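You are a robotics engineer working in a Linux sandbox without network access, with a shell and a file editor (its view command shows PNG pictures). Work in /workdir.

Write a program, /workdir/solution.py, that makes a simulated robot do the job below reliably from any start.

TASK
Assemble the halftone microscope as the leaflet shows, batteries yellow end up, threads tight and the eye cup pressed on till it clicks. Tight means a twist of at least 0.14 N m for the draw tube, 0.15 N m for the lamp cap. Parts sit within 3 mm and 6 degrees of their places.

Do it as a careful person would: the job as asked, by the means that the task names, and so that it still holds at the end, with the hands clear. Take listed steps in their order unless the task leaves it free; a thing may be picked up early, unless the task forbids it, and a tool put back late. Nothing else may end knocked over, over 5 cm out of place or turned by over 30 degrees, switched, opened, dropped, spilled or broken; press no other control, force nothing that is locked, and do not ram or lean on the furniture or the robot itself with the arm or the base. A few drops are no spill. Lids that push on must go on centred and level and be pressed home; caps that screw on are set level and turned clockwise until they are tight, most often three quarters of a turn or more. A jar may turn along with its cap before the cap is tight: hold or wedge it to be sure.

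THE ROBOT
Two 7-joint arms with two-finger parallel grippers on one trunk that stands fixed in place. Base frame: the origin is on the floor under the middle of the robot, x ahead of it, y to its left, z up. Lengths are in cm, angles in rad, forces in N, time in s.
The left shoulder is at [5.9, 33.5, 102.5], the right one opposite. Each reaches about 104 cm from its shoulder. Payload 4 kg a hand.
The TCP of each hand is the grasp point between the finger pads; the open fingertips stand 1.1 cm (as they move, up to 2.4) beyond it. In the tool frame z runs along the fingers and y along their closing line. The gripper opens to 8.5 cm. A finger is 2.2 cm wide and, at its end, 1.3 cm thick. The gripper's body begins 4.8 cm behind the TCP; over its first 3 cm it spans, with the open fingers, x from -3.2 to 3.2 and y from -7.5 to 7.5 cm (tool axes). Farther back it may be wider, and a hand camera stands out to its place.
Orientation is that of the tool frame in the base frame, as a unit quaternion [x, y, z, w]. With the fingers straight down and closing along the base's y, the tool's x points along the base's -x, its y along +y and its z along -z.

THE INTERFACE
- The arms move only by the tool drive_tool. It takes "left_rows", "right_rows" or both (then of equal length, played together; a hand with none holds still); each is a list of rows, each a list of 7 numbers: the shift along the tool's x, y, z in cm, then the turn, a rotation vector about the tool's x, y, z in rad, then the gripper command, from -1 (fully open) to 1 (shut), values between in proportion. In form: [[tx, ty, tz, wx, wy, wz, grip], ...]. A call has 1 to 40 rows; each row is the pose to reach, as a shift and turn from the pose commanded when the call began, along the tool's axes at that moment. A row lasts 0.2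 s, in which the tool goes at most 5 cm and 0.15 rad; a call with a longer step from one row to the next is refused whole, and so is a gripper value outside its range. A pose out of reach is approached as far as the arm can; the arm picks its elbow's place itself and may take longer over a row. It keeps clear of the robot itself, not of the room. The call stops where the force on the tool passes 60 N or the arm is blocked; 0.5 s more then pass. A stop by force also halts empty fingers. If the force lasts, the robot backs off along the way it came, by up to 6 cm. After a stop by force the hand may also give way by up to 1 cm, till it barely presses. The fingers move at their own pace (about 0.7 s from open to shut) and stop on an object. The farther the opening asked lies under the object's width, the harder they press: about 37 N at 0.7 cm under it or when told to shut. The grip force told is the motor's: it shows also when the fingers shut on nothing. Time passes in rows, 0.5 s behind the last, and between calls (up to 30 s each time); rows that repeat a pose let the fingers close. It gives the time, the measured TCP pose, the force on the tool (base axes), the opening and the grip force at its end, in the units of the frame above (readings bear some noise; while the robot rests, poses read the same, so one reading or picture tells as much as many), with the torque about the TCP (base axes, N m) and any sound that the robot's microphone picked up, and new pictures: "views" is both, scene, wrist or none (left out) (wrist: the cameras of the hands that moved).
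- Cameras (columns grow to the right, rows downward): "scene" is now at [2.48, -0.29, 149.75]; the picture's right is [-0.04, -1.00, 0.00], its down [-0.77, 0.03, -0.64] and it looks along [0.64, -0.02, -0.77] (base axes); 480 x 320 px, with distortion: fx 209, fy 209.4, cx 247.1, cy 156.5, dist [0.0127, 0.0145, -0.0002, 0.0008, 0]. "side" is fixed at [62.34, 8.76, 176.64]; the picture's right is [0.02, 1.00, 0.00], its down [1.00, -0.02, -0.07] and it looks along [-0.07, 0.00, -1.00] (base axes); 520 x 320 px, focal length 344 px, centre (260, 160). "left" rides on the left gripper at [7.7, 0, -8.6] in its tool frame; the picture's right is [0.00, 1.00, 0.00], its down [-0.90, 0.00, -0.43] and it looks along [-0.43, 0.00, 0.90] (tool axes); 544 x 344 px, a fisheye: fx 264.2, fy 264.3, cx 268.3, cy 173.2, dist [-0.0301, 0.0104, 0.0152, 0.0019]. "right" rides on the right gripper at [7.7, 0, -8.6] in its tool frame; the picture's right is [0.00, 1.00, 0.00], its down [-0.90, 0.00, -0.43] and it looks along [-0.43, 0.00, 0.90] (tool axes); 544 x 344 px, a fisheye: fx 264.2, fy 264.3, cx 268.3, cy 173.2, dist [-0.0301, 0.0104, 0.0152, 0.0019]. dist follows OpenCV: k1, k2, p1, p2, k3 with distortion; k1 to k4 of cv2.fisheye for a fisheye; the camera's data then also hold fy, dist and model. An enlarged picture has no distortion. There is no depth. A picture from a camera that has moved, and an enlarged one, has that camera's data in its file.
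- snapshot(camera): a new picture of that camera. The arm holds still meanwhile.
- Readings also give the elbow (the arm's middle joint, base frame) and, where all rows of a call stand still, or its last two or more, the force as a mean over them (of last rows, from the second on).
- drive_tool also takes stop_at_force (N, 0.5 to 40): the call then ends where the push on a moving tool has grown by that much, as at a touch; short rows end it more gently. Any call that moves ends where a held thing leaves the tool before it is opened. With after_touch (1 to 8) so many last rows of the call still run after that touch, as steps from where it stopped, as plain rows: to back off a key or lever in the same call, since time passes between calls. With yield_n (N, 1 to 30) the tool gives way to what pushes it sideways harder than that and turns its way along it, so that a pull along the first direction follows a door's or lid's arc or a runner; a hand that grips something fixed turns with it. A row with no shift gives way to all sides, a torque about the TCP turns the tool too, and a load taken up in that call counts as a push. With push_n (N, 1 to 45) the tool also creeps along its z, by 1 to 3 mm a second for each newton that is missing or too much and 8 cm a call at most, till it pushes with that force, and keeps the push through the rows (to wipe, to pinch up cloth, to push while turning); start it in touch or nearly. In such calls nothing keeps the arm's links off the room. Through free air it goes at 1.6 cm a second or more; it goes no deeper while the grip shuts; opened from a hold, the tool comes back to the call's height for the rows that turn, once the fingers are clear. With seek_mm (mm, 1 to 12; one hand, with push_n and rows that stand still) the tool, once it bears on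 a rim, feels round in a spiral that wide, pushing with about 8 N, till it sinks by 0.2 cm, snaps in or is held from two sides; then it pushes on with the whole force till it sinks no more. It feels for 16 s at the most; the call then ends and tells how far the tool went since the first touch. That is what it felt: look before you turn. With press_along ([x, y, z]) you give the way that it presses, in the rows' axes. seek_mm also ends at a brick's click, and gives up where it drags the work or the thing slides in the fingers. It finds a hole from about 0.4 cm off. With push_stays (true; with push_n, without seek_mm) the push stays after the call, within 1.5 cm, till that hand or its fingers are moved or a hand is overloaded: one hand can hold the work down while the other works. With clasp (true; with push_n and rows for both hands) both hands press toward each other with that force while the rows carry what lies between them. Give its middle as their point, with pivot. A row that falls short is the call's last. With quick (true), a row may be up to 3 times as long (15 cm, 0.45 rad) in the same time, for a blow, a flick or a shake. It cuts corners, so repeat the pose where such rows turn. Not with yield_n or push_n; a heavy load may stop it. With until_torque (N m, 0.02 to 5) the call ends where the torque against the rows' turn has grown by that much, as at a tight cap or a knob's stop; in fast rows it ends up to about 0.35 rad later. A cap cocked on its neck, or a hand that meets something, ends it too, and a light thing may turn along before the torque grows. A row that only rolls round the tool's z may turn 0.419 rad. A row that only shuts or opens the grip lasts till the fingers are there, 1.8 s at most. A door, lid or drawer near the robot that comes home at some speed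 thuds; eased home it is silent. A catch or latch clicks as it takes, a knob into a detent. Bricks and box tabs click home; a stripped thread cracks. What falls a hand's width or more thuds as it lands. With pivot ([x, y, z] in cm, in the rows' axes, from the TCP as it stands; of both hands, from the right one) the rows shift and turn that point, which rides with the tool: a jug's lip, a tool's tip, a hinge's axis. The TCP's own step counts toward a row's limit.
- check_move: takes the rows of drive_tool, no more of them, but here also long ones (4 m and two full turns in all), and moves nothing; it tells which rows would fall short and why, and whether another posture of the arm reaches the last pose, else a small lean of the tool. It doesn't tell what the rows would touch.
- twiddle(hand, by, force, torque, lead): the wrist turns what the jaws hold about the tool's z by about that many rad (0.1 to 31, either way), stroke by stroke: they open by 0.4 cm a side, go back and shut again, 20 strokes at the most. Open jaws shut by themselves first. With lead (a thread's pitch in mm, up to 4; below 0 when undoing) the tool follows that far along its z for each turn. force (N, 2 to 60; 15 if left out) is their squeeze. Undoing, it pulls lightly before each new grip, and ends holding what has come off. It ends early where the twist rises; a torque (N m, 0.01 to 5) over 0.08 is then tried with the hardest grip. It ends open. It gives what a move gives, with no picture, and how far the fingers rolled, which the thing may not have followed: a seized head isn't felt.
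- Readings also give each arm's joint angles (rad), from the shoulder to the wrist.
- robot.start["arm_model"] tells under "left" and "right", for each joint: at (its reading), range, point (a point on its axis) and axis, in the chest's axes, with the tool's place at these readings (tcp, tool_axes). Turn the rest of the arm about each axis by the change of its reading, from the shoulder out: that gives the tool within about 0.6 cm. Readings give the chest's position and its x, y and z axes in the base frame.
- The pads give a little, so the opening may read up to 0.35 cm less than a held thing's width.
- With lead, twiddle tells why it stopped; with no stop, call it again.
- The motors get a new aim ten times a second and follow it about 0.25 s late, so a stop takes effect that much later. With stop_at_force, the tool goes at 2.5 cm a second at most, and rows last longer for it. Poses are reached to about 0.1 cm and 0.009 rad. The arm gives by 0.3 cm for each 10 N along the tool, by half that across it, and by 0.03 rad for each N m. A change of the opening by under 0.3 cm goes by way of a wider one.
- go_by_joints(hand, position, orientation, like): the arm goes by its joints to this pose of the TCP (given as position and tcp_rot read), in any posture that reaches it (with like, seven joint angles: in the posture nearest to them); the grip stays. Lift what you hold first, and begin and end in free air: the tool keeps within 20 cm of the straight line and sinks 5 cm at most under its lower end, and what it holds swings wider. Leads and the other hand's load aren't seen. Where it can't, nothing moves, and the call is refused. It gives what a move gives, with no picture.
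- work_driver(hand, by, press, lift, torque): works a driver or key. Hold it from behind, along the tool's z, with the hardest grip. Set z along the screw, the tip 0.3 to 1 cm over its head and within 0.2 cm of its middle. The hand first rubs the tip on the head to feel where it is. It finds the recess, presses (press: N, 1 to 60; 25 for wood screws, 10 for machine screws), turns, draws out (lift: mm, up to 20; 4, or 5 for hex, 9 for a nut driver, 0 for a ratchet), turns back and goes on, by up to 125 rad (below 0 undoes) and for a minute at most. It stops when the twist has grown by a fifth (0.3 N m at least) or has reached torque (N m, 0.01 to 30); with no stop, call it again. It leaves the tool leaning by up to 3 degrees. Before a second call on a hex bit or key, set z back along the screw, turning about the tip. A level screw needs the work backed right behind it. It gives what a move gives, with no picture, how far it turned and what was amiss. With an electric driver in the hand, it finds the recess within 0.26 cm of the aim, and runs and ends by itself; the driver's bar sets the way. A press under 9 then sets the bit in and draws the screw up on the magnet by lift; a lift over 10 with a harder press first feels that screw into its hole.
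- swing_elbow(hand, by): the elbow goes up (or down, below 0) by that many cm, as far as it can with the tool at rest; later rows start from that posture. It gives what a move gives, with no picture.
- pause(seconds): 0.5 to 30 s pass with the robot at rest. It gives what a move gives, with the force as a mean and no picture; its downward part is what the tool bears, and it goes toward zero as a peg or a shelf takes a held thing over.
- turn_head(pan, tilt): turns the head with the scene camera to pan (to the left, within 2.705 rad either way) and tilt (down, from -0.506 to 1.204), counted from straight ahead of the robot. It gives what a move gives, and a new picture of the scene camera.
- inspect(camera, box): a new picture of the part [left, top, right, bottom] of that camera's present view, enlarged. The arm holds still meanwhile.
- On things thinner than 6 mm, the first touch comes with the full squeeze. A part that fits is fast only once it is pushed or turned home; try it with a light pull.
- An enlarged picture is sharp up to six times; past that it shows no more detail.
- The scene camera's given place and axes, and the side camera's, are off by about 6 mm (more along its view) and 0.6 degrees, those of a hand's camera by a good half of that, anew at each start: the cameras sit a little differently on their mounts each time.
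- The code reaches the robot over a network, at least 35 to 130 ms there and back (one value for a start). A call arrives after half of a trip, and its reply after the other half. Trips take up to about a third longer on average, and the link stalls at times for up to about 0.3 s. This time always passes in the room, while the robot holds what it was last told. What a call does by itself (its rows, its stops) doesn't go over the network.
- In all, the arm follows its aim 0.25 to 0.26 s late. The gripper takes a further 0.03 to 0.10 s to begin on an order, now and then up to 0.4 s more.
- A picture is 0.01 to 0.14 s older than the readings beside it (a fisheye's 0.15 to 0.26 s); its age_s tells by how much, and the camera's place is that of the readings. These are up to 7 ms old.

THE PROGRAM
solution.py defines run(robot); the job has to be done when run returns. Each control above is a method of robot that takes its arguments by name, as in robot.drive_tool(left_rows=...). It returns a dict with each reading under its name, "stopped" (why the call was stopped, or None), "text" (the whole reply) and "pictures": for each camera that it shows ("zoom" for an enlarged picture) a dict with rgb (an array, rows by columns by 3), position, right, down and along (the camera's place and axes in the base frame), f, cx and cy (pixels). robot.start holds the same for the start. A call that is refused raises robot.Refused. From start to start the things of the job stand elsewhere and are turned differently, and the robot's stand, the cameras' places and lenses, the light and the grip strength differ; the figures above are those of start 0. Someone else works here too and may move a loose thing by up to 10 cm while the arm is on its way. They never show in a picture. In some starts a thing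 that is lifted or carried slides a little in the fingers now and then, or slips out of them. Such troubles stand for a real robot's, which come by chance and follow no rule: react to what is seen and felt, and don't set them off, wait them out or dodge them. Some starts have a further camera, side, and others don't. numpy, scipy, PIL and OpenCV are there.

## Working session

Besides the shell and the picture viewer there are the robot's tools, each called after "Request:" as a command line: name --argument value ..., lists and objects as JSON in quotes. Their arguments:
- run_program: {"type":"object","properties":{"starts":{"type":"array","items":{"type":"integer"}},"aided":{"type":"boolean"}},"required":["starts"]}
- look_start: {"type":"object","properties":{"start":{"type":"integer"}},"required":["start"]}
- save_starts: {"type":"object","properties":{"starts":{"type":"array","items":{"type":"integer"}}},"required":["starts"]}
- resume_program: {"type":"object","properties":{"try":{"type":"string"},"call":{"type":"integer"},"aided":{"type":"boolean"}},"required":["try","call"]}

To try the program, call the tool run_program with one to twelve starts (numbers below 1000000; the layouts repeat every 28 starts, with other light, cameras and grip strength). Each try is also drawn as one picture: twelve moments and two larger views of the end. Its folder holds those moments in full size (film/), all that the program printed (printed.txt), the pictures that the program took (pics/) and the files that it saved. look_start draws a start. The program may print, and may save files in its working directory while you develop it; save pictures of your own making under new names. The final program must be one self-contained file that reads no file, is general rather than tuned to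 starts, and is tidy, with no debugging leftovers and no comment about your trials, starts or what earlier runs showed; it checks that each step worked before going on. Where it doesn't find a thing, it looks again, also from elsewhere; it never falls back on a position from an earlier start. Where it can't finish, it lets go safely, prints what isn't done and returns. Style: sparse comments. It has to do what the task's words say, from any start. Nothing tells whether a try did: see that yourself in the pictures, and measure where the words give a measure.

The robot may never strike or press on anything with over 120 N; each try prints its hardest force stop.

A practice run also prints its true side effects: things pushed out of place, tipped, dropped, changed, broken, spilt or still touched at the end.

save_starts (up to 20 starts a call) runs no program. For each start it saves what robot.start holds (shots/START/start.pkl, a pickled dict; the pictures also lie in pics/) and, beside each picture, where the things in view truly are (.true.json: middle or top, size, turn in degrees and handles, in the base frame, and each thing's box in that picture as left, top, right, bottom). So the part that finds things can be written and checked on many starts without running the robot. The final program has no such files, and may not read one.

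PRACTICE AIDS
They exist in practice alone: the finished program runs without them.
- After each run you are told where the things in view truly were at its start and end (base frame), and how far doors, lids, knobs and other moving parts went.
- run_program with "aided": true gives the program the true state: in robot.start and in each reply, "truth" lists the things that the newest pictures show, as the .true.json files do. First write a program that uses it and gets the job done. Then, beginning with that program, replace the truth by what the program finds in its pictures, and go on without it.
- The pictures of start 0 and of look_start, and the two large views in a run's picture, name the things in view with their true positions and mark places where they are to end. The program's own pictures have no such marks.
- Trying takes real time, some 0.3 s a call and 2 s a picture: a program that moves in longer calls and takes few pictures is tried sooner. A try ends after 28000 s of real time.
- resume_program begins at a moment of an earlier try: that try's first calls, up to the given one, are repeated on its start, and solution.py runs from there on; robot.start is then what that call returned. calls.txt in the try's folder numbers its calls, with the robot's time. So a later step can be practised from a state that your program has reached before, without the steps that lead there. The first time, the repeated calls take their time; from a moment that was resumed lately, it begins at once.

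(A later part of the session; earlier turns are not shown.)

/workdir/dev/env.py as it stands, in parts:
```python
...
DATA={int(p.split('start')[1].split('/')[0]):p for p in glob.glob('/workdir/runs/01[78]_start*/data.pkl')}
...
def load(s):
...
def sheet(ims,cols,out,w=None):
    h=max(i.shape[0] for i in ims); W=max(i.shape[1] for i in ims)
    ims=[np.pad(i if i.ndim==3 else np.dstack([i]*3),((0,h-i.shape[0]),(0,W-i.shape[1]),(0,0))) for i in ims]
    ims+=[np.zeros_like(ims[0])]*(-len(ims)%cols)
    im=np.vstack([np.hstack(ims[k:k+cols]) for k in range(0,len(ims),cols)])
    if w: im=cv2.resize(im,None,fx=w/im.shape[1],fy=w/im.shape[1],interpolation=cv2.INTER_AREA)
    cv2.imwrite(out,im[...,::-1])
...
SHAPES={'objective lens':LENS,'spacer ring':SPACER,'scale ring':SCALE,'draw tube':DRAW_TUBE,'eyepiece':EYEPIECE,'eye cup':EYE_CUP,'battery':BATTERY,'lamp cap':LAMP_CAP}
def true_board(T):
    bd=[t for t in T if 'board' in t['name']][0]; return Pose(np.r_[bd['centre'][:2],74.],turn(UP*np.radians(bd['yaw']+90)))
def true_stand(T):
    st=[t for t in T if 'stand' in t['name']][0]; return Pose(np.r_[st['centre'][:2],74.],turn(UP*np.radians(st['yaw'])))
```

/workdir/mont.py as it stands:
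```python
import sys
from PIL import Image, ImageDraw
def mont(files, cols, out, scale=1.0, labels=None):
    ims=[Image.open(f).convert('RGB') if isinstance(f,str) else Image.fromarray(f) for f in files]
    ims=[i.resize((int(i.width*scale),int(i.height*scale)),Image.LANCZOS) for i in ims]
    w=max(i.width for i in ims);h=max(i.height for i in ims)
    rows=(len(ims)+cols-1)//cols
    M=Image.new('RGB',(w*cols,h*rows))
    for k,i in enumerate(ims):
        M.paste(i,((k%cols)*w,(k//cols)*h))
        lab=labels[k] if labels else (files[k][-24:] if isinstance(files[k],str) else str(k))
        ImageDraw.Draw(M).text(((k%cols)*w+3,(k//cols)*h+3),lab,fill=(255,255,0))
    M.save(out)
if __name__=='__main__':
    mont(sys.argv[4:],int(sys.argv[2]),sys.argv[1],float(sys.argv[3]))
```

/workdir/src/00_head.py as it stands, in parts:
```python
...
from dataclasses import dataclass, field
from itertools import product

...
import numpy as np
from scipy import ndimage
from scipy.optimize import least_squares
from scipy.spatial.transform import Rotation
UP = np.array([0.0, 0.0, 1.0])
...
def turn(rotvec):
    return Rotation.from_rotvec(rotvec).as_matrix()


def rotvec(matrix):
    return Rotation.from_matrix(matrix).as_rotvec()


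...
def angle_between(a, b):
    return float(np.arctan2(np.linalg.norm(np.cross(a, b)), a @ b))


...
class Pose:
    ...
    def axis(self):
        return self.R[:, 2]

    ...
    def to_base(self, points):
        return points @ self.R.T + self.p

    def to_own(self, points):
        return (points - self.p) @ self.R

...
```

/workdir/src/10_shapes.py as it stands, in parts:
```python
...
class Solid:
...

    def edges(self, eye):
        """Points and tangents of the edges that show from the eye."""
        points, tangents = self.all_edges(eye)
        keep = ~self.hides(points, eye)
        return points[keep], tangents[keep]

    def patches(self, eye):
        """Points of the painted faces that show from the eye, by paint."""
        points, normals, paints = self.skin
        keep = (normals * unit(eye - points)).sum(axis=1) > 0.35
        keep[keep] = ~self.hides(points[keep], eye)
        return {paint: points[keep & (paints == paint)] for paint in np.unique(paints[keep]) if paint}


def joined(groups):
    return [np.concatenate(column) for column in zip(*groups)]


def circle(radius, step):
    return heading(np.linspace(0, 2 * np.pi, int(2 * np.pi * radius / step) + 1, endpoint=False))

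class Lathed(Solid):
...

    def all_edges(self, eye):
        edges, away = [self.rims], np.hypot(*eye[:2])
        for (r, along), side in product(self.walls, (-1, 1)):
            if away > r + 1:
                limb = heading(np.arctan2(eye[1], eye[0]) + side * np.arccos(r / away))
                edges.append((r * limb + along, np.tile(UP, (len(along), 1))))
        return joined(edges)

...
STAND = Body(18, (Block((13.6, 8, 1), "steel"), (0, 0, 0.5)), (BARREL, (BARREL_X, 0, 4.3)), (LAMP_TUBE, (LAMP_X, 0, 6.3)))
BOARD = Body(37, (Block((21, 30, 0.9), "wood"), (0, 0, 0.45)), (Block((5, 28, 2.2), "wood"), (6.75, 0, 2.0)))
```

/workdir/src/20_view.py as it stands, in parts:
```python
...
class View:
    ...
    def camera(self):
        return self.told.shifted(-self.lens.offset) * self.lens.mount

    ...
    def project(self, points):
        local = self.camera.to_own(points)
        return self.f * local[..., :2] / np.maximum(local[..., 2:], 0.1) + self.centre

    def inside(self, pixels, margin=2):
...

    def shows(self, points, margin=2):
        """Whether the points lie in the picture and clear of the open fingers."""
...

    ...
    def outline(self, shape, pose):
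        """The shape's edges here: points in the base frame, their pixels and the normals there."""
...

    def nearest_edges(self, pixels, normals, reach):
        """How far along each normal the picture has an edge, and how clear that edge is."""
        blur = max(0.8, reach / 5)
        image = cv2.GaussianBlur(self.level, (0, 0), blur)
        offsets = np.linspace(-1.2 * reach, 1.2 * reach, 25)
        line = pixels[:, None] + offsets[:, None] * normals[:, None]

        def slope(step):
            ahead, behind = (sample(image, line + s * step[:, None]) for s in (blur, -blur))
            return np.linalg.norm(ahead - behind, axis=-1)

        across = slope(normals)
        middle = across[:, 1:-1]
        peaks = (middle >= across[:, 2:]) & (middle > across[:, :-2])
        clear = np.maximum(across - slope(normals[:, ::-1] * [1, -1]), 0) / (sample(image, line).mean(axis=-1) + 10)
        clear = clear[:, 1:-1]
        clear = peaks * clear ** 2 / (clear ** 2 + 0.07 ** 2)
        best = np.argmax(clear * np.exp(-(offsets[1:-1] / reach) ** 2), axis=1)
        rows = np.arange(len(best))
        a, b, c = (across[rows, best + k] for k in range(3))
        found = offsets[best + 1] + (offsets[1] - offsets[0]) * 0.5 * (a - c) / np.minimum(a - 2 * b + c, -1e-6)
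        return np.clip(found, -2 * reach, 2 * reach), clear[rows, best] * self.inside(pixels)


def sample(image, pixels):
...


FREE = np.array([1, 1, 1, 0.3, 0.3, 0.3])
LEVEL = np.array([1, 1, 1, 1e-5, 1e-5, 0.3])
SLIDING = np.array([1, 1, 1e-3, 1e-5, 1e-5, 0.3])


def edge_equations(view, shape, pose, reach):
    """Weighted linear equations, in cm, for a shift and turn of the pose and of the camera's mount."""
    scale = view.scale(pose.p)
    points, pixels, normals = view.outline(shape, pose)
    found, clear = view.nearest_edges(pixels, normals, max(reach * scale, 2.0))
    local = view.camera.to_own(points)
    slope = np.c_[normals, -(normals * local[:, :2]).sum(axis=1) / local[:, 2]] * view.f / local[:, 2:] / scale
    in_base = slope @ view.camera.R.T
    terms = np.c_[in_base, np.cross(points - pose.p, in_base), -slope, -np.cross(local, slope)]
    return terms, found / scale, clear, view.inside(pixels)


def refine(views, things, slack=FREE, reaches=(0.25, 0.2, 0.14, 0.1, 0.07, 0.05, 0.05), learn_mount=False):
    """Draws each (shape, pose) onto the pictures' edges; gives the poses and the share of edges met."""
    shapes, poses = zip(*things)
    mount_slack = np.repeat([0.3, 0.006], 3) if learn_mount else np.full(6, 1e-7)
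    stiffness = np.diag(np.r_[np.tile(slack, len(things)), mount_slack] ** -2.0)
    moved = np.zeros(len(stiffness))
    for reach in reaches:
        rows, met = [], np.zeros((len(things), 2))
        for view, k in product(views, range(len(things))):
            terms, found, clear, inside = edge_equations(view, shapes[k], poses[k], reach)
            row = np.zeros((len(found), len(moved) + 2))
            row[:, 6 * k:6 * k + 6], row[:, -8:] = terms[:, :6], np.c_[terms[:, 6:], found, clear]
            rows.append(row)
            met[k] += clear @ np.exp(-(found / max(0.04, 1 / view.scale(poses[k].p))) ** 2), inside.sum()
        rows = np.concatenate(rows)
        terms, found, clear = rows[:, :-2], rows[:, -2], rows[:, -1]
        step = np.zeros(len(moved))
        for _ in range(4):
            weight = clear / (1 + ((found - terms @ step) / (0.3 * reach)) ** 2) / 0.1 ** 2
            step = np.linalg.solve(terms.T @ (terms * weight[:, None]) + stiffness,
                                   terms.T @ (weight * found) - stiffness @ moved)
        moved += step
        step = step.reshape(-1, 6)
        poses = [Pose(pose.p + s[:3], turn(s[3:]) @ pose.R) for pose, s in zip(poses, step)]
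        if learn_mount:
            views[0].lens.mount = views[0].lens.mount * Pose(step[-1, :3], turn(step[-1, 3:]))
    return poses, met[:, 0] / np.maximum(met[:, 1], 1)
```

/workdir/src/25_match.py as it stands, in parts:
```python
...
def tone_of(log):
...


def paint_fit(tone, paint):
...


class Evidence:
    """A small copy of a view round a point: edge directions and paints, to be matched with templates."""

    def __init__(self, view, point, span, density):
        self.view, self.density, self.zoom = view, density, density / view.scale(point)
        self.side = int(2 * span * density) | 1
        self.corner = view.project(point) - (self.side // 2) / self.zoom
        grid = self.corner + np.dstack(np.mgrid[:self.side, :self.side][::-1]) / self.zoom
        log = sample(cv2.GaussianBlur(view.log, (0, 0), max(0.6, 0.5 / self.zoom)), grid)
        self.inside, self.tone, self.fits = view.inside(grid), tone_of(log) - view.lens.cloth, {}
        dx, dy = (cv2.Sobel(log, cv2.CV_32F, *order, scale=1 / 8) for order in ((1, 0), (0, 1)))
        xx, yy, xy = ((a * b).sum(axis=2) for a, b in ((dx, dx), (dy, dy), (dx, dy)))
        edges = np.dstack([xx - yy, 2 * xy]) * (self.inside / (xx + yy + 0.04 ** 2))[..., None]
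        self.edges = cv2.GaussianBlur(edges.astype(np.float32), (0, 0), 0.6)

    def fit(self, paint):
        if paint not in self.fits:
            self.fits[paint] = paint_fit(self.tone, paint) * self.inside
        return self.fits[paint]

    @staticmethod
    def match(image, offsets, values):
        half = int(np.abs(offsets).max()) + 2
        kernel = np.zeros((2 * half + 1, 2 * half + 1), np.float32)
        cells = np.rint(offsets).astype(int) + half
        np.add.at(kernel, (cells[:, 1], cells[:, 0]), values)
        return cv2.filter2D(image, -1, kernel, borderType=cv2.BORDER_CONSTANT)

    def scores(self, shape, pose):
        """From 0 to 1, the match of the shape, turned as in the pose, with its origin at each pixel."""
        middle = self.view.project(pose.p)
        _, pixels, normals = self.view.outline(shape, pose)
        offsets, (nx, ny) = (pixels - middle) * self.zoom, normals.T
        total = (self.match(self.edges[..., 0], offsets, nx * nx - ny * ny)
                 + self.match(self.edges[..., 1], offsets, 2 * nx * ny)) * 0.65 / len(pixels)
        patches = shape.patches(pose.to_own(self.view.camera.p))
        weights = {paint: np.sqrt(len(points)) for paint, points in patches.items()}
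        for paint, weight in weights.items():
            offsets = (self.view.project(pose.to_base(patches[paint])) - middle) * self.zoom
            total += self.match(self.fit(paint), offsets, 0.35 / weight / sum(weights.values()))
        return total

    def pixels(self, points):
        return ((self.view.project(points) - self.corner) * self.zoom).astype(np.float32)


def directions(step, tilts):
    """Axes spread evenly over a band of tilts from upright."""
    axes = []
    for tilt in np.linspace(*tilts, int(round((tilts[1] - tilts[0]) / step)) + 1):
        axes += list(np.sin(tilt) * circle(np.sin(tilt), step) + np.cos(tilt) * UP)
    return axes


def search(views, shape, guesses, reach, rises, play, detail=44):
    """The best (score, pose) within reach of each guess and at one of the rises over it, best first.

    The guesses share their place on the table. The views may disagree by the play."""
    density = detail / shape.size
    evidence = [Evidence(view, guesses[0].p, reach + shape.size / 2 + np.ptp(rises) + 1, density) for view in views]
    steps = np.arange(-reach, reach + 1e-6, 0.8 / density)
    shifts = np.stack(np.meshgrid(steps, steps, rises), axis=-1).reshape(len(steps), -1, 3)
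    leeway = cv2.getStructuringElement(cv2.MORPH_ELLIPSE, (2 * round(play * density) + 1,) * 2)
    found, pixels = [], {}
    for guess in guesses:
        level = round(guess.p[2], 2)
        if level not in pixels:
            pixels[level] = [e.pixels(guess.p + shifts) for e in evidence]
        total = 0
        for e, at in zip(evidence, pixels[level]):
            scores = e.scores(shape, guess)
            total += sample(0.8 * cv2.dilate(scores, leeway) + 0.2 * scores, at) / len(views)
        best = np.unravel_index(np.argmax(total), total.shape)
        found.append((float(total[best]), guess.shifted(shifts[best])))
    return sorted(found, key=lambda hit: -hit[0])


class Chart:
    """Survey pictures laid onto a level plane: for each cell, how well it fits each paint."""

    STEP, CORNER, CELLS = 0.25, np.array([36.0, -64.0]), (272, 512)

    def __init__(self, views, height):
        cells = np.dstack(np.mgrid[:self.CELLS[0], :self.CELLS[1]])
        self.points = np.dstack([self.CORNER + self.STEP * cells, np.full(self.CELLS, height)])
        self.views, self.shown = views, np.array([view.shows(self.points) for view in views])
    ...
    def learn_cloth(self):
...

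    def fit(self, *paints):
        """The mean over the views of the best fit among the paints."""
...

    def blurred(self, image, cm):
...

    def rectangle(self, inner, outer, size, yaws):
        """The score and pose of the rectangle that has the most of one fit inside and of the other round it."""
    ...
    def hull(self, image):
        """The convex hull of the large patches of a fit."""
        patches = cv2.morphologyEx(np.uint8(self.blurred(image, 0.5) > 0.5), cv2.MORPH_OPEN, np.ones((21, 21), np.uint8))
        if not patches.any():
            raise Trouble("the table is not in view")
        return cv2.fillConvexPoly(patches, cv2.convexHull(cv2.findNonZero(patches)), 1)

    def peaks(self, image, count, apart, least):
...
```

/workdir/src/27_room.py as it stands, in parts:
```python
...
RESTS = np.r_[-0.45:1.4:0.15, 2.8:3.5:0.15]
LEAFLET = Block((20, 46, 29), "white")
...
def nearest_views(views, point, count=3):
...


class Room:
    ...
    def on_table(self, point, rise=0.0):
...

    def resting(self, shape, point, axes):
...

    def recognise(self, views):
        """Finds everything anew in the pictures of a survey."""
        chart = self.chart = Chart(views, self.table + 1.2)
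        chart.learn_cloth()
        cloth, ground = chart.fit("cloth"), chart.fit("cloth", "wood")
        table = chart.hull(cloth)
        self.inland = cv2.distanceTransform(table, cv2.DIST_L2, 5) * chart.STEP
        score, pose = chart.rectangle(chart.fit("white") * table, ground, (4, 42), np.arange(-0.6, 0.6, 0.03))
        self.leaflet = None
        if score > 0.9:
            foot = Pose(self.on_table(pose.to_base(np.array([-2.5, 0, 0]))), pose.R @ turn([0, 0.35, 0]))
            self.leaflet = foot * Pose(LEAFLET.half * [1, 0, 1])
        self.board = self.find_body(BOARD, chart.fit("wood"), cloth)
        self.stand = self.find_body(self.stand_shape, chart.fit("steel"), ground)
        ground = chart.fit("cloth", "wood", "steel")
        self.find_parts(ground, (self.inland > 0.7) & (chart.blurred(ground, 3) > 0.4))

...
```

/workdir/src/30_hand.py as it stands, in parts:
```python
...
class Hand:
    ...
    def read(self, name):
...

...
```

```bash
cd /workdir && python3 - <<'E'
s=open('/workdir/src/25_match.py').read()
a=s.index('class Evidence:'); b=s.index('def directions(')
s=s[:a]+'''class Evidence:
    """A small copy of a view round a point: edge directions and paints, to be matched with templates."""

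    def __init__(self, view, point, span, density):
        self.view, self.zoom = view, density / view.scale(point)
        self.side = fft.next_fast_len(int(2 * span * density), real=True)
        self.corner = view.project(point) - (self.side // 2) / self.zoom
        grid = self.corner + np.dstack(np.mgrid[:self.side, :self.side][::-1]) / self.zoom
        log = sample(cv2.GaussianBlur(view.log, (0, 0), max(0.6, 0.5 / self.zoom)), grid)
        self.inside, self.tone = view.inside(grid), tone_of(log) - view.lens.cloth
        dx, dy = (cv2.Sobel(log, cv2.CV_32F, *order, scale=1 / 8) for order in ((1, 0), (0, 1)))
        xx, yy, xy = ((a * b).sum(axis=2) for a, b in ((dx, dx), (dy, dy), (dx, dy)))
        self.spectra = {name: fft.rfft2(cv2.GaussianBlur(edges * self.inside / (xx + yy + 0.04 ** 2), (0, 0), 0.6))
                        for name, edges in (("square", xx - yy), ("slant", 2 * xy))}

    def match(self, layer, offsets, values):
        if layer not in self.spectra:
            self.spectra[layer] = fft.rfft2(paint_fit(self.tone, layer) * self.inside)
        kernel = np.zeros((self.side, self.side), np.float32)
        cells = -np.rint(offsets * self.zoom).astype(int) % self.side
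        np.add.at(kernel, (cells[:, 1], cells[:, 0]), np.float32(values))
        return fft.rfft2(kernel) * self.spectra[layer]

    def scores(self, shape, pose):
        """From 0 to 1, the match of the shape, turned as in the pose, with its origin at each pixel."""
        middle = self.view.project(pose.p)
        _, pixels, normals = self.view.outline(shape, pose)
        nx, ny = normals.T
        edges = (self.match("square", pixels - middle, nx * nx - ny * ny)
                 + self.match("slant", pixels - middle, 2 * nx * ny)) / len(pixels)
        patches = shape.patches(pose.to_own(self.view.camera.p))
        weight = sum(len(points) ** 0.5 for points in patches.values())
        paints = sum((self.match(paint, self.view.project(pose.to_base(points)) - middle, len(points) ** -0.5 / weight)
                      for paint, points in patches.items()), 0 * edges)
        edges, paints = fft.irfft2([edges, paints], (self.side, self.side))
        return np.maximum(edges, 0) * np.sqrt(0.15 + 0.85 * np.maximum(paints, 0))

    def pixels(self, points):
        return ((self.view.project(points) - self.corner) * self.zoom).astype(np.float32)


'''+s[b:]
open('/workdir/src/25_match.py','w').write(s)
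s=open('/workdir/src/00_head.py').read()
s=s.replace("from scipy import ndimage\n","from scipy import fft\n").replace("from itertools import product","from functools import cache\nfrom itertools import product")
open('/workdir/src/00_head.py','w').write(s)
s=open('/workdir/src/10_shapes.py').read()
s=s.replace('''    def all_edges(self, eye):
        edges, away''','''    def edges(self, eye):
        spin, edges, _ = self.aspect(eye)
        return [vectors @ spin.T for vectors in edges]

    def patches(self, eye):
        spin, _, patches = self.aspect(eye)
        return {paint: points @ spin.T for paint, points in patches.items()}

    def aspect(self, eye):
        """The shape looks the same all round, so what shows is worked out once for each tilt and distance."""
        tilt, distance = np.arctan2(np.hypot(*eye[:2]), eye[2]), np.linalg.norm(eye)
        return turn(np.arctan2(eye[1], eye[0]) * UP), *self.showing(round(tilt * 25) / 25, round(np.log(distance) * 5) / 5)

    @cache
    def showing(self, tilt, log_distance):
        eye = np.exp(log_distance) * np.array([np.sin(tilt), 0, np.cos(tilt)])
        return super().edges(eye), super().patches(eye)

    def all_edges(self, eye):
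        edges, away''')
open('/workdir/src/10_shapes.py','w').write(s)
s=open('/workdir/src/20_view.py').read()
a=s.index('def refine(')
s=s[:a]+'''def refine(views, shape, pose, slack=FREE, reaches=(0.25, 0.2, 0.14, 0.1, 0.07, 0.05, 0.05), lens=None):
    """Draws the pose onto the pictures' edges, and with it the mount of the lens, if one is given.

    Gives the pose and the share of its edges that were met."""
    stiffness = np.diag(np.r_[slack, MOUNT_SLACK] ** -2.0)
    moved = np.zeros(12)
    for reach in reaches:
        terms, found, clear, met = joined(edge_equations(view, shape, pose, reach, view.lens is lens) for view in views)
        step = np.zeros(12)
        for _ in range(4):
            weight = clear / (1 + ((found - terms @ step) / (0.3 * reach)) ** 2) / 0.1 ** 2
            step = np.linalg.solve(terms.T @ (terms * weight[:, None]) + stiffness,
                                   terms.T @ (weight * found) - stiffness @ moved)
        moved += step
        pose = Pose(pose.p + step[:3], turn(step[3:6]) @ pose.R)
        if lens:
            lens.mount = lens.mount * Pose(step[6:9], turn(step[9:]))
    return pose, met.sum() / max(len(met), 1)


'''
a=s.index('def edge_equations('); b=s.index('def refine(')
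s=s[:a]+'''def edge_equations(view, shape, pose, reach, free_mount):
    """Linear equations, in cm, for a shift and turn of the pose and of the camera's mount, with their weights."""
    points, pixels, normals = view.outline(shape, pose)
    points, pixels, normals = (values[view.inside(pixels)] for values in (points, pixels, normals))
    if not len(points):
        return np.zeros((0, 12)), *np.zeros((3, 0))
    scale = view.scale(points.mean(axis=0))
    found, clear = view.nearest_edges(pixels, normals, max(reach * scale, 2.0))
    local = view.camera.to_own(points)
    slope = np.c_[normals, -(normals * local[:, :2]).sum(axis=1) / local[:, 2]] * view.f / local[:, 2:] / scale
    in_base = slope @ view.camera.R.T
    terms = np.c_[in_base, np.cross(points - pose.p, in_base), -np.c_[slope, np.cross(local, slope)] * free_mount]
    return terms, found / scale, clear, clear * np.exp(-(found / max(0.04 * scale, 1)) ** 2)


'''+s[b:]
s=s.replace("SLIDING = np.array([1, 1, 1e-3, 1e-5, 1e-5, 0.3])\n","SLIDING = np.array([1, 1, 1e-3, 1e-5, 1e-5, 0.3])\nMOUNT_SLACK = np.repeat([0.3, 0.006], 3)\n")
s=s.replace("clear[rows, best] * self.inside(pixels)","clear[rows, best]")
open('/workdir/src/20_view.py','w').write(s)

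s=open('/workdir/src/25_match.py').read()
s=s.replace('''class Chart:''','''def calibrate(views, shape, pose):
    """Learns a camera's mount from views of the stand from many sides; gives the stand's pose and the edges met."""
    lens, columns, seen = views[0].lens, shape.members[1:3], []
    for view, (column, at) in product(views, columns):
        place = pose * Pose(at)
        evidence = Evidence(view, place.p, 8, 14)
        middle = evidence.side // 2
        scores = evidence.scores(column, place)[middle - 16:middle + 17, middle - 16:middle + 17]
        seen.append(view.project(place.p) + (np.array(cv2.minMaxLoc(scores)[3]) - 16) / evidence.zoom)

    def adjusted(x):
        lens.mount = Pose(x[:3], turn(x[3:6]))
        return Pose(pose.p + x[6:9], turn(x[9] * UP) @ pose.R)

    def misses(x):
        stand = adjusted(x)
        pixels = [view.project(stand.to_base(at)) for view, (_, at) in product(views, columns)]
        return np.r_[(np.array(pixels) - seen).ravel() / 2, x / np.r_[MOUNT_SLACK, 0.6, 0.6, 0.3, 0.05]]

    return refine(views, shape, adjusted(least_squares(misses, np.zeros(10), loss="soft_l1").x), LEVEL, lens=lens)


class Chart:''')
open('/workdir/src/25_match.py','w').write(s)

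s=open('/workdir/src/27_room.py').read()
a=s.index('    def recognise(')
s=s[:a]+'''    def map_out(self, views):
        """Finds the table's edge, the leaflet, the board and the stand in the pictures of a survey."""
        chart = self.chart = Chart(views, self.table + 1.2)
        chart.learn_cloth()
        cloth, ground = chart.fit("cloth"), chart.fit("cloth", "wood")
        table = chart.hull(cloth)
        self.inland = cv2.distanceTransform(table, cv2.DIST_L2, 5) * chart.STEP
        score, pose = chart.rectangle(chart.fit("white") * table, ground, (4, 42), np.arange(-0.6, 0.6, 0.03))
        self.leaflet = None
        if score > 0.9:
            foot = Pose(self.on_table(pose.to_base(np.array([-1.5, 0, 0]))), pose.R @ turn([0, 0.35, 0]))
            self.leaflet = foot * Pose(LEAFLET.half * [1, 0, 1])
        self.board = self.find_body(BOARD, chart.fit("wood"), cloth)
        self.stand = self.find_body(self.stand_shape, chart.fit("steel"), ground)

    def find_body(self, body, inner, outer):
        """The board or the stand, by its base's colour first and then by its edges."""
        _, pose = self.chart.rectangle(inner, outer, 2 * body.members[0][0].half[:2], np.arange(0, np.pi, 0.05))
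        pose = Pose(self.on_table(pose.p), pose.R)
        for reach, yaws in ((5, np.arange(0, 2 * np.pi, np.pi / 24)), (1.5, np.arange(-0.09, 0.1, 0.03))):
            views = nearest_views(self.chart.views, pose.p)
            guesses = [Pose(pose.p, turn(yaw * UP) @ pose.R) for yaw in yaws]
            score, pose = search(views, body, guesses, reach, [0.0], play=0.3, detail=90)[0]
        self.log.append(score)
        return refine(views, body, pose, SLIDING, (0.6, 0.45, 0.3))[0] if score > 0.25 else None

    def find_parts(self):
        chart, hits = Chart(self.chart.views, self.table + 1.5), []
        ground = chart.fit("cloth", "wood", "steel")
        spread = cv2.morphologyEx(np.uint8((ground < 0.4) & (self.inland > 0)), cv2.MORPH_OPEN, disc(16))
        region = (self.inland > 0.7) & ~(cv2.dilate(spread, disc(6)) > 0)
        if self.stand:
            away = self.stand_shape.distance(self.stand.to_own(chart.points.reshape(-1, 3) + 1.5 * UP))
            region &= away.reshape(region.shape) > 0.8
        blobs = np.maximum(chart.blurred(np.maximum(ground, ~region), 2.5) - chart.blurred(ground, 0.8), 0) * region
        axes = directions(0.35, (0, 0.7)) + directions(0.35, (np.pi / 2, np.pi / 2)) + [-UP]
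        for shape in dict.fromkeys(part.shape for part in self.loose):
            paints = set(shape.skin[2]) - {""}
            promise = (chart.blurred(chart.fit(*paints), 0.8) + 0.05) * blobs
            for spot in chart.peaks(promise, 8 if "black" in paints else 4, 2.5, 0.003):
                if views := nearest_views(chart.views, spot):
                    hits.append((*search(views, shape, self.resting(shape, spot, axes), 2.2, RESTS[1::2], PLAY, 36)[0], shape))
        self.hits = hits
        for part in self.loose:
            part.pose = None
        for score, pose, shape in sorted(hits, key=lambda hit: -hit[0]):
            wanted = [part for part in self.loose if part.shape is shape and not part.pose]
            taken = any(np.linalg.norm(part.pose.p - pose.p) < 0.7 * (part.shape.radius + shape.radius) + 0.4
                        for part in self.loose if part.pose)
            if wanted and not taken and score > 0.2:
                wanted[0].pose, wanted[0].score = pose, score
PLAY=0.1

'''
open('/workdir/src/27_room.py','w').write(s)
s=open('/workdir/src/25_match.py').read()
s=s.replace("cv2.getStructuringElement(cv2.MORPH_ELLIPSE, (2 * round(play * density) + 1,) * 2)","disc(round(play * density))").replace("np.ones((21, 21), np.uint8))","disc(10))")
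s=s.replace('''def directions(''','''def disc(radius):
    return cv2.getStructuringElement(cv2.MORPH_ELLIPSE, (2 * radius + 1,) * 2)


def directions(''')
open('/workdir/src/25_match.py','w').write(s)
E
cat > dev/a10.py <<'E'
exec(open('/workdir/dev/env.py').read())
import multiprocessing as mp
def yawdiff(a,b): return np.degrees(rotvec(a.R@b.R.T)[2])
def one(s):
    cv2.setNumThreads(1)
    V,T,L=load(s); vs=[v for v in V if v.tag=='survey']; t=time.time()
    r=Room(); r.log=[]; r.map_out(vs); B=true_board(T); S=true_stand(T); out='%d %.0fs'%(s,time.time()-t)
    out+=' board %s %.1f stand %s %.1f'%((r.board.p-B.p)[:2].round(2),yawdiff(r.board,B),(r.stand.p-S.p)[:2].round(2),yawdiff(r.stand,S))+str(np.round(r.log,2).ravel())
    st,met=calibrate([v for v in V if v.tag=='microscope stand'],STAND,r.stand)
    out+=' cal %s %.1f met %.2f'%((st.p-S.p).round(2),yawdiff(st,S),met)
    b0=Pose(np.r_[r.board.p[:2],st.p[2]],r.board.R)
    b,met=refine(vs,BOARD,b0,SLIDING,(0.8,0.6,0.45,0.3,0.2,0.15),lens=L['left'])
    out+=' board %s %.1f met %.2f'%((b.p-B.p).round(2),yawdiff(b,B),met)
    E=[]
    for t in pickle.load(open('/workdir/dev/fits2.pkl','rb'))[s]['things']:
        w=[v for v in V if v.tag.endswith(t['name']) and np.linalg.norm(v.P-t['true'])<0.5]
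        if w[0].side=='left':
            sh=SHAPES[t['name']]; h=search(w,sh,[Pose(t['true'],t['R'])],0.8,np.arange(-0.6,0.7,0.1),0.05)[0]
            po,m=refine(w,sh,h[1]); E.append(np.r_[po.p-t['true'],m])
    E=np.array(E); out+='\n     left err %s +- %s'%(E.mean(0).round(2),E.std(0).round(2))
    pickle.dump(dict(stand=(st.p,st.R),board=(b.p,b.R),L={k:(l.mount.p,l.mount.R,l.cloth) for k,l in L.items()},inland=r.inland,leaflet=(r.leaflet.p,r.leaflet.R)),open('/workdir/dev/cal%d.pkl'%s,'wb'))
    return out
if __name__=='__main__':
    with mp.Pool(2) as p:
        for o in p.imap(one,list(map(int,sys.argv[1:])) or sorted(DATA)): print(o,flush=True)
E
OMP_NUM_THREADS=1 python3 dev/a10.py
```

```text
0 17s board [-0.56 -0.12] 0.3 stand [-0.19  0.27] 0.5[0.47 0.48] cal [-0.03 -0.02  0.02] 0.5 met 0.56 board [-0.36  0.13  0.02] 0.4 met 0.48
     left err [-0.12  0.11 -0.26  0.52] +- [0.04 0.03 0.06 0.08]
1 16s board [0.1  0.23] -0.2 stand [-0.18 -0.07] 0.5[0.47 0.56] cal [ 0.03  0.02 -0.17] 0.2 met 0.55 board [-0.09  0.05 -0.17] 0.2 met 0.45
     left err [ 0.    0.07 -0.33  0.59] +- [0.03 0.03 0.04 0.08]
2 13s board [0.24 0.14] 0.3 stand [0.31 0.15] 0.2[0.52 0.54] cal [-0.02  0.02 -0.04] 0.2 met 0.57 board [-0.1   0.14 -0.04] 0.1 met 0.44
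     left err [-0.05  0.12  0.72  0.6 ] +- [0.05 0.02 0.06 0.07]
3 13s board [-0.43  0.01] -0.5 stand [0.29 0.12] -0.3[0.52 0.54] cal [ 0.06  0.06 -0.02] -0.1 met 0.58 board [-0.06  0.07 -0.02] 0.0 met 0.43
     left err [-0.03  0.06  0.22  0.57] +- [0.02 0.02 0.08 0.08]
5 14s board [-0.21  0.36] -0.3 stand [0.13 0.27] 0.5[0.53 0.51] cal [-0.05 -0.01 -0.04] 0.2 met 0.59 board [-0.21 -0.02 -0.04] -0.1 met 0.35
     left err [ 0.11 -0.3   0.42  0.5 ] +- [0.06 0.02 0.14 0.05]
7 15s board [ 0.05 -0.18] 0.2 stand [ 0.33 -0.17] -0.4[0.51 0.53] cal [0.03 0.06 0.01] -0.3 met 0.59 board [0.02 0.04 0.01] 0.1 met 0.48
     left err [0.02 0.04 0.17 0.74] +- [0.03 0.03 0.03 0.07]
8 14s board [0.07 0.56] -0.1 stand [0.29 0.17] -0.2[0.62 0.59] cal [0.1  0.04 0.03] -0.5 met 0.63 board [0.03 0.05 0.03] -0.2 met 0.43
     left err [0.05 0.02 0.36 0.6 ] +- [0.01 0.01 0.06 0.04]
9 15s board [ 0.2  -0.11] -0.0 stand [ 0.46 -0.31] 0.6[0.52 0.53] cal [ 0.01 -0.03 -0.07] 0.1 met 0.63 board [-0.29  0.02 -0.07] -0.0 met 0.53
     left err [-0.01  0.04  0.01  0.62] +- [0.03 0.02 0.03 0.06]
11 16s board [-0.13  0.07] -0.6 stand [0.05 0.18] -0.3[0.51 0.5 ] cal [ 0.03 -0.05  0.03] -0.3 met 0.62 board [-0.27  0.04  0.03] -0.4 met 0.40
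     left err [-0.04  0.03  0.01  0.57] +- [0.04 0.02 0.05 0.07]
13 14s board [-0.44 -0.11] 0.3 stand [-0.11 -0.05] -0.5[0.5  0.47] cal [-0.01  0.03 -0.07] -0.1 met 0.62 board [-0.25  0.01 -0.07] 0.1 met 0.52
     left err [-0.11  0.13 -0.55  0.45] +- [0.05 0.05 0.13 0.04]
14 15s board [-0.36 -0.32] -0.1 stand [-0.21  0.36] 1.0[0.64 0.4 ] cal [ 0.03  0.04 -0.1 ] -0.2 met 0.58 board [-0.17 -0.05 -0.1 ] -0.1 met 0.50
     left err [ 0.04 -0.05  0.14  0.51] +- [0.04 0.03 0.02 0.08]
15 13s board [-0.55  0.1 ] 0.3 stand [0.32 0.06] -1.4[0.53 0.58] cal [-0.07 -0.03  0.02] 0.0 met 0.60 board [-0.32  0.03  0.02] 0.0 met 0.61
     left err [-0.04  0.05 -0.03  0.56] +- [0.04 0.03 0.06 0.04]
16 14s board [0.01 0.15] 0.1 stand [0.34 0.13] 0.2[0.53 0.42] cal [-0.03 -0.02  0.02] -0.2 met 0.62 board [-0.05 -0.    0.02] 0.1 met 0.42
     left err [-0.08  0.03 -0.1   0.59] +- [0.06 0.   0.02 0.11]
18 13s board [-0.07  0.1 ] 0.3 stand [-0.08  0.25] -0.0[0.49 0.55] cal [-0.01  0.02 -0.02] -0.1 met 0.58 board [-0.28  0.03 -0.02] 0.0 met 0.51
     left err [-0.05  0.07  0.13  0.59] +- [0.03 0.02 0.08 0.06]
19 14s board [-0.31  0.11] -0.4 stand [ 0.32 -0.37] 0.2[0.46 0.5 ] cal [ 0.05 -0.03 -0.06] 0.2 met 0.62 board [-0.17  0.02 -0.06] -0.5 met 0.48
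     left err [-0.02  0.05  0.23  0.69] +- [0.03 0.03 0.04 0.06]
32 14s board [-0.03 -0.21] 0.1 stand [ 0.44 -0.07] 0.8[0.42 0.49] cal [-0.01  0.   -0.07] -0.1 met 0.53 board [-0.24  0.03 -0.07] 0.0 met 0.38
     left err [-0.09  0.07 -0.37  0.64] +- [0.01 0.01 0.05 0.01]
```

```bash
cd /workdir && cat >> dev/env.py <<'E'
def loadr(s):
    V,T,L=load(s); c=pickle.load(open('/workdir/dev/cal%d.pkl'%s,'rb'))
    for k,l in L.items(): l.mount=Pose(*c['L'][k][:2]); l.cloth=c['L'][k][2]
    r=Room(); r.log=[]; r.stand=Pose(*c['stand']); r.board=Pose(*c['board']); r.leaflet=Pose(*c['leaflet']); r.inland=c['inland']; r.table=r.stand.p[2]
    r.chart=Chart([v for v in V if v.tag=='survey'],r.table+1.2)
    return V,T,L,r
E
cat > dev/a11.py <<'E'
exec(open('/workdir/dev/env.py').read())
# rectify calibrated right views onto z planes in the true board frame and average
acc={}
for s in sorted(DATA):
    V,T,L,r=loadr(s); B=true_board(T)
    for z in (0.9,3.1):
        g=np.dstack([*np.mgrid[-12:12:0.04,-16.5:-6:0.04],np.full((600,263),z)])
        for v in V:
            if v.side=='right' and v.tag=='survey':
                P=B.to_base(g); m=v.shows(P); im=sample(v.rgb,v.project(P)).astype(float)
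                a=acc.setdefault(z,[0,0]); a[0]=a[0]+im*m[...,None]; a[1]=a[1]+m[...,None]
ims=[]
for z,(a,n) in acc.items():
    im=(a/np.maximum(n,1)).astype(np.uint8); im=cv2.resize(im,None,fx=2,fy=2)
    for x in (-10.5,10.5,4.25,9.25): im[int((x+12)/0.02),::6]=(0,0,255)
    for y in (-15,-14): im[::6,int((y+16.5)/0.02)]=(0,0,255)
    ims.append(im)
sheet(ims,2,'v/a.png')
E
python3 dev/a11.py
```

```text
(no output)
```

View /workdir/v/a.png

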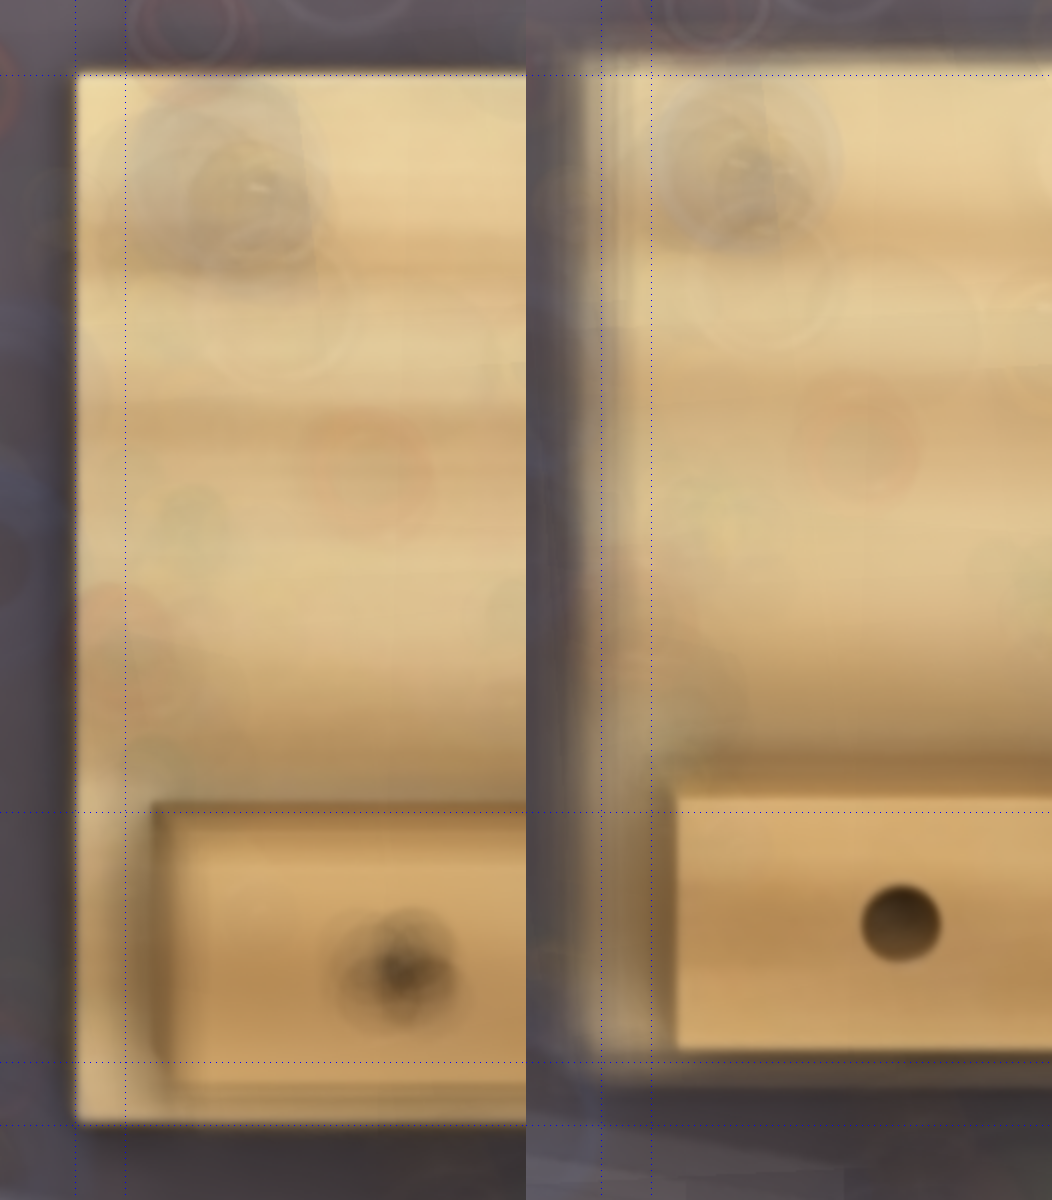

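```bash
cd /workdir && sed -i 's/(Block((5, 28, 2.2), "wood"), (6.75, 0, 2.0))/(Block((5, 27, 2.2), "wood"), (6.5, 0, 2.0))/' src/10_shapes.py && OMP_NUM_THREADS=1 python3 dev/a10.py | cut -c1-200 | sed 's/.*cal/cal/' && cat > dev/a9.py <<'E'
exec(open('/workdir/dev/env.py').read())
import multiprocessing as mp
def one(s):
    cv2.setNumThreads(1)
    V,T,L,r=loadr(s); t=time.time()
    r.find_parts(); out='%d %.0fs'%(s,time.time()-t)
    for p in r.loose:
        tt=[t for t in T if SHAPES.get(t['name']) is p.shape]
        if p.pose is None: out+=' %s MISSING'%p.name; continue
        t=min(tt,key=lambda t:np.linalg.norm(t['centre']-p.pose.p)); e=np.linalg.norm(t['centre']-p.pose.p)
        wrong=max([h[0] for h in r.hits if h[2] is p.shape and min(np.linalg.norm(u['centre']-h[1].p) for u in tt)>3]+[0])
        ax=p.pose.axis*(np.sign(p.pose.axis[2]+1e-6) if p.reversible else 1)
        te=np.degrees(angle_between(ax,UP))-t['tilt']
        out+=' %s %.2f/%.2f e%.1f%s%s'%(p.name[:4],p.score,wrong,e,'!!!' if e>1.0 else '',' tilt%+d'%te if abs(te)>15 else '')
    return out
if __name__=='__main__':
    with mp.Pool(2) as p:
        for o in p.imap(one,list(map(int,sys.argv[1:])) or sorted(DATA)): print(o,flush=True)
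E
OMP_NUM_THREADS=1 python3 dev/a9.py
```

```text
cal [-0.03 -0.02  0.02] 0.5 met 0.56 board [-0.15  0.12  0.02] 0.5 met 0.62
     left err [-0.07  0.07  0.16  0.63] +- [0.03 0.03 0.06 0.09]
cal [ 0.03  0.02 -0.17] 0.2 met 0.55 board [ 0.12  0.01 -0.17] 0.3 met 0.64
     left err [0.07 0.01 0.13 0.62] +- [0.03 0.04 0.04 0.05]
cal [-0.02  0.02 -0.04] 0.2 met 0.57 board [-0.03  0.08 -0.04] 0.2 met 0.66
     left err [0.   0.04 0.06 0.75] +- [0.05 0.03 0.05 0.07]
cal [ 0.06  0.06 -0.02] -0.1 met 0.58 board [ 0.01  0.03 -0.02] 0.0 met 0.59
     left err [0.   0.02 0.14 0.67] +- [0.02 0.02 0.03 0.09]
cal [-0.05 -0.01 -0.04] 0.2 met 0.59 board [ 0.04 -0.02 -0.04] -0.1 met 0.46
     left err [ 0.25 -0.46  0.52  0.43] +- [0.06 0.06 0.18 0.11]
cal [0.03 0.06 0.01] -0.3 met 0.59 board [0.03 0.03 0.01] 0.1 met 0.71
     left err [0.02 0.03 0.11 0.74] +- [0.03 0.03 0.03 0.06]
cal [0.1  0.04 0.03] -0.5 met 0.63 board [0.05 0.05 0.03] -0.2 met 0.71
     left err [0.06 0.01 0.3  0.63] +- [0.01 0.01 0.06 0.02]
cal [ 0.01 -0.03 -0.07] 0.1 met 0.63 board [-0.06  0.01 -0.07] -0.0 met 0.67
     left err [-0.    0.03 -0.    0.65] +- [0.02 0.02 0.02 0.06]
cal [ 0.03 -0.05  0.03] -0.3 met 0.62 board [-0.04  0.04  0.03] -0.3 met 0.68
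     left err [-0.02  0.    0.03  0.69] +- [0.04 0.03 0.04 0.06]
cal [-0.01  0.03 -0.07] -0.1 met 0.62 board [-0.02  0.01 -0.07] 0.0 met 0.67
     left err [-0.02  0.06  0.04  0.59] +- [0.04 0.03 0.04 0.06]
cal [ 0.03  0.04 -0.1 ] -0.2 met 0.58 board [ 0.07 -0.05 -0.1 ] -0.1 met 0.71
     left err [ 0.03 -0.04  0.11  0.54] +- [0.03 0.03 0.01 0.07]
cal [-0.07 -0.03  0.02] 0.0 met 0.60 board [-0.08  0.03  0.02] 0.0 met 0.67
     left err [-0.03  0.03  0.02  0.59] +- [0.04 0.03 0.08 0.05]
cal [-0.03 -0.02  0.02] -0.2 met 0.62 board [-0.05 -0.02  0.02] 0.0 met 0.69
     left err [-0.03  0.02  0.09  0.7 ] +- [0.03 0.   0.03 0.14]
cal [-0.01  0.02 -0.02] -0.1 met 0.58 board [-0.04  0.03 -0.02] 0.0 met 0.64
     left err [-0.04  0.06  0.12  0.62] +- [0.03 0.02 0.07 0.05]
cal [ 0.05 -0.03 -0.06] 0.2 met 0.62 board [ 0.04 -0.02 -0.06] -0.4 met 0.60
     left err [0.02 0.01 0.1  0.69] +- [0.03 0.02 0.04 0.07]
cal [-0.01  0.   -0.07] -0.1 met 0.53 board [-0.05  0.03 -0.07] -0.1 met 0.59
     left err [ 0.11 -0.28  0.04  0.52] +- [0.17 0.09 0.07 0.  ]
0 17s obje 0.56/0.26 e0.1 spac 0.43/0.43 e78.1!!! tilt+57 scal 0.84/0.18 e0.1 draw 0.46/0.46 e31.5!!! tilt-16 eyep 0.65/0.40 e0.4 eye  0.85/0.14 e0.1 tilt+180 firs 0.53/0.21 e0.4 seco 0.33/0.21 e0.4 lamp 0.54/0.42 e0.2
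1 11s obje 0.54/0.31 e0.2 spac 0.57/0.57 e36.7!!! tilt+40 scal 0.70/0.00 e0.2 tilt+40 draw 0.62/0.31 e0.5 eyep 0.51/0.36 e0.2 eye  0.84/0.00 e0.2 firs 0.55/0.00 e0.2 seco 0.26/0.00 e0.2 lamp 0.54/0.38 e0.3
2 11s obje 0.66/0.27 e0.2 tilt+20 spac 0.45/0.45 e23.0!!! tilt+40 scal 0.84/0.19 e0.1 draw 0.37/0.37 e27.3!!! eyep 0.70/0.35 e0.1 eye  0.83/0.15 e0.1 firs 0.52/0.17 e0.3 second battery MISSING lamp 0.50/0.30 e0.2
3 12s obje 0.68/0.27 e0.0 spac 0.47/0.47 e30.7!!! tilt+40 scal 0.81/0.18 e0.1 draw 0.59/0.40 e0.1 eyep 0.36/0.38 e0.1 eye  0.80/0.16 e0.0 firs 0.40/0.19 e0.3 seco 0.38/0.19 e0.1 lamp 0.55/0.53 e0.4
5 11s obje 0.75/0.19 e0.6 spac 0.50/0.50 e32.6!!! tilt+40 scal 0.72/0.72 e4.3!!! tilt+40 draw 0.46/0.46 e53.4!!! tilt+20 eyep 0.39/0.40 e1.4!!! tilt+20 eye  0.77/0.11 e0.6 firs 0.33/0.17 e0.6 seco 0.28/0.17 e0.1 lamp 0.55/0.48 e3.0!!!
7 11s obje 0.69/0.27 e0.2 tilt+20 spac 0.46/0.46 e12.7!!! tilt+40 scal 0.87/0.19 e0.3 draw 0.58/0.47 e0.1 eyep 0.66/0.44 e0.3 eye  0.76/0.15 e0.1 tilt-17 firs 0.20/0.20 e37.4!!! tilt+20 second battery MISSING lamp 0.53/0.53 e0.4 tilt+20
8 10s obje 0.73/0.29 e0.2 spac 0.31/0.31 e45.8!!! tilt+89 scal 0.82/0.20 e0.1 draw 0.61/0.34 e0.2 eyep 0.31/0.43 e0.1 eye  0.83/0.11 e0.1 firs 0.39/0.22 e0.1 seco 0.26/0.22 e0.1 tilt+180 lamp 0.57/0.43 e0.1
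9 12s obje 0.56/0.29 e0.1 spac 0.50/0.50 e35.8!!! tilt+40 scal 0.67/0.20 e0.2 draw 0.72/0.43 e0.9 eyep 0.54/0.50 e0.6 tilt+20 eye  0.85/0.12 e0.4 firs 0.53/0.20 e0.1 seco 0.42/0.20 e0.1 lamp 0.63/0.57 e0.3 tilt+20
11 11s obje 0.71/0.17 e0.1 spac 0.35/0.35 e44.1!!! tilt+90 scal 0.89/0.14 e0.1 draw 0.52/0.31 e0.2 eyep 0.54/0.51 e0.4 eye  0.83/0.14 e0.4 firs 0.55/0.20 e0.1 seco 0.51/0.20 e0.1 lamp 0.77/0.63 e0.2
13 10s obje 0.67/0.31 e0.1 spac 0.62/0.62 e33.2!!! tilt+40 scal 0.71/0.26 e0.1 draw 0.68/0.30 e0.6 eyep 0.33/0.47 e0.1 eye  0.80/0.15 e0.3 firs 0.39/0.18 e0.1 seco 0.28/0.18 e0.1 lamp 0.53/0.59 e0.4 tilt+20
14 11s obje 0.62/0.19 e0.2 tilt+20 spac 0.45/0.45 e37.1!!! tilt+89 scal 0.75/0.20 e0.1 draw 0.61/0.37 e0.4 eyep 0.34/0.40 e0.4 eye  0.86/0.12 e0.1 firs 0.41/0.21 e0.2 seco 0.41/0.21 e0.4 lamp 0.52/0.53 e3.2!!! tilt+20
15 12s obje 0.60/0.21 e0.2 tilt+20 spac 0.53/0.53 e29.0!!! tilt+40 scal 0.73/0.22 e0.0 draw 0.49/0.49 e36.7!!! tilt+20 eyep 0.66/0.48 e0.6 tilt+20 eye  0.82/0.00 e0.3 tilt+180 firs 0.50/0.18 e0.1 seco 0.29/0.18 e0.4 lamp 0.72/0.52 e0.2 tilt+20
16 11s obje 0.69/0.16 e0.1 spac 0.35/0.35 e45.2!!! tilt+89 scal 0.90/0.90 e3.1!!! draw 0.45/0.32 e0.2 eyep 0.58/0.46 e0.1 eye  0.73/0.11 e0.2 firs 0.38/0.19 e0.1 seco 0.34/0.19 e0.1 lamp 0.63/0.45 e0.1
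18 11s obje 0.68/0.29 e0.0 spac 0.44/0.44 e20.3!!! tilt+90 scal 0.73/0.18 e0.1 draw 0.59/0.42 e0.2 eyep 0.58/0.45 e0.7 tilt+20 eye  0.84/0.12 e0.1 firs 0.35/0.19 e0.3 seco 0.31/0.19 e0.4 lamp 0.53/0.51 e0.0
19 10s obje 0.70/0.27 e0.2 spac 0.49/0.49 e24.5!!! tilt+40 scal 0.79/0.23 e0.1 draw 0.41/0.41 e49.9!!! tilt+20 eyep 0.56/0.36 e0.1 eye  0.85/0.13 e0.1 firs 0.33/0.15 e0.1 seco 0.32/0.15 e0.1 lamp 0.59/0.40 e0.4
32 9s obje 0.67/0.20 e0.4 spac 0.48/0.48 e32.0!!! tilt+40 scal 0.78/0.20 e0.4 draw 0.59/0.45 e0.3 eyep 0.51/0.58 e0.1 eye  0.77/0.18 e0.8 firs 0.60/0.18 e1.3!!! seco 0.45/0.18 e0.3 lamp 0.34/0.58 e33.2!!! tilt+18
```

```bash
cd /workdir && sed -i 's/        self.hits = hits/        self.hits = hits; self.dbg=(ground,region,blobs,chart)/' src/27_room.py && cat > dev/a12.py <<'E'
exec(open('/workdir/dev/env.py').read())
ims=[]
for s in map(int,sys.argv[1:]):
    V,T,L,r=loadr(s); r.find_parts(); g,reg,b,c=r.dbg
    a=np.dstack([g,reg*0.5,g]); pr=lambda p:np.clip((c.blurred(c.fit(p),0.8)+0.05)*b*8,0,1)
    d=np.dstack([pr('white'),pr('black'),np.clip(b*2,0,1)])
    ims+=[cv2.resize((255*x[::-1,::-1]).astype(np.uint8),None,fx=1.5,fy=1.5) for x in (a,d)]
sheet(ims,2,'v/a.png')
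E
python3 dev/a12.py 0 2 5
```

```text
(no output)
```

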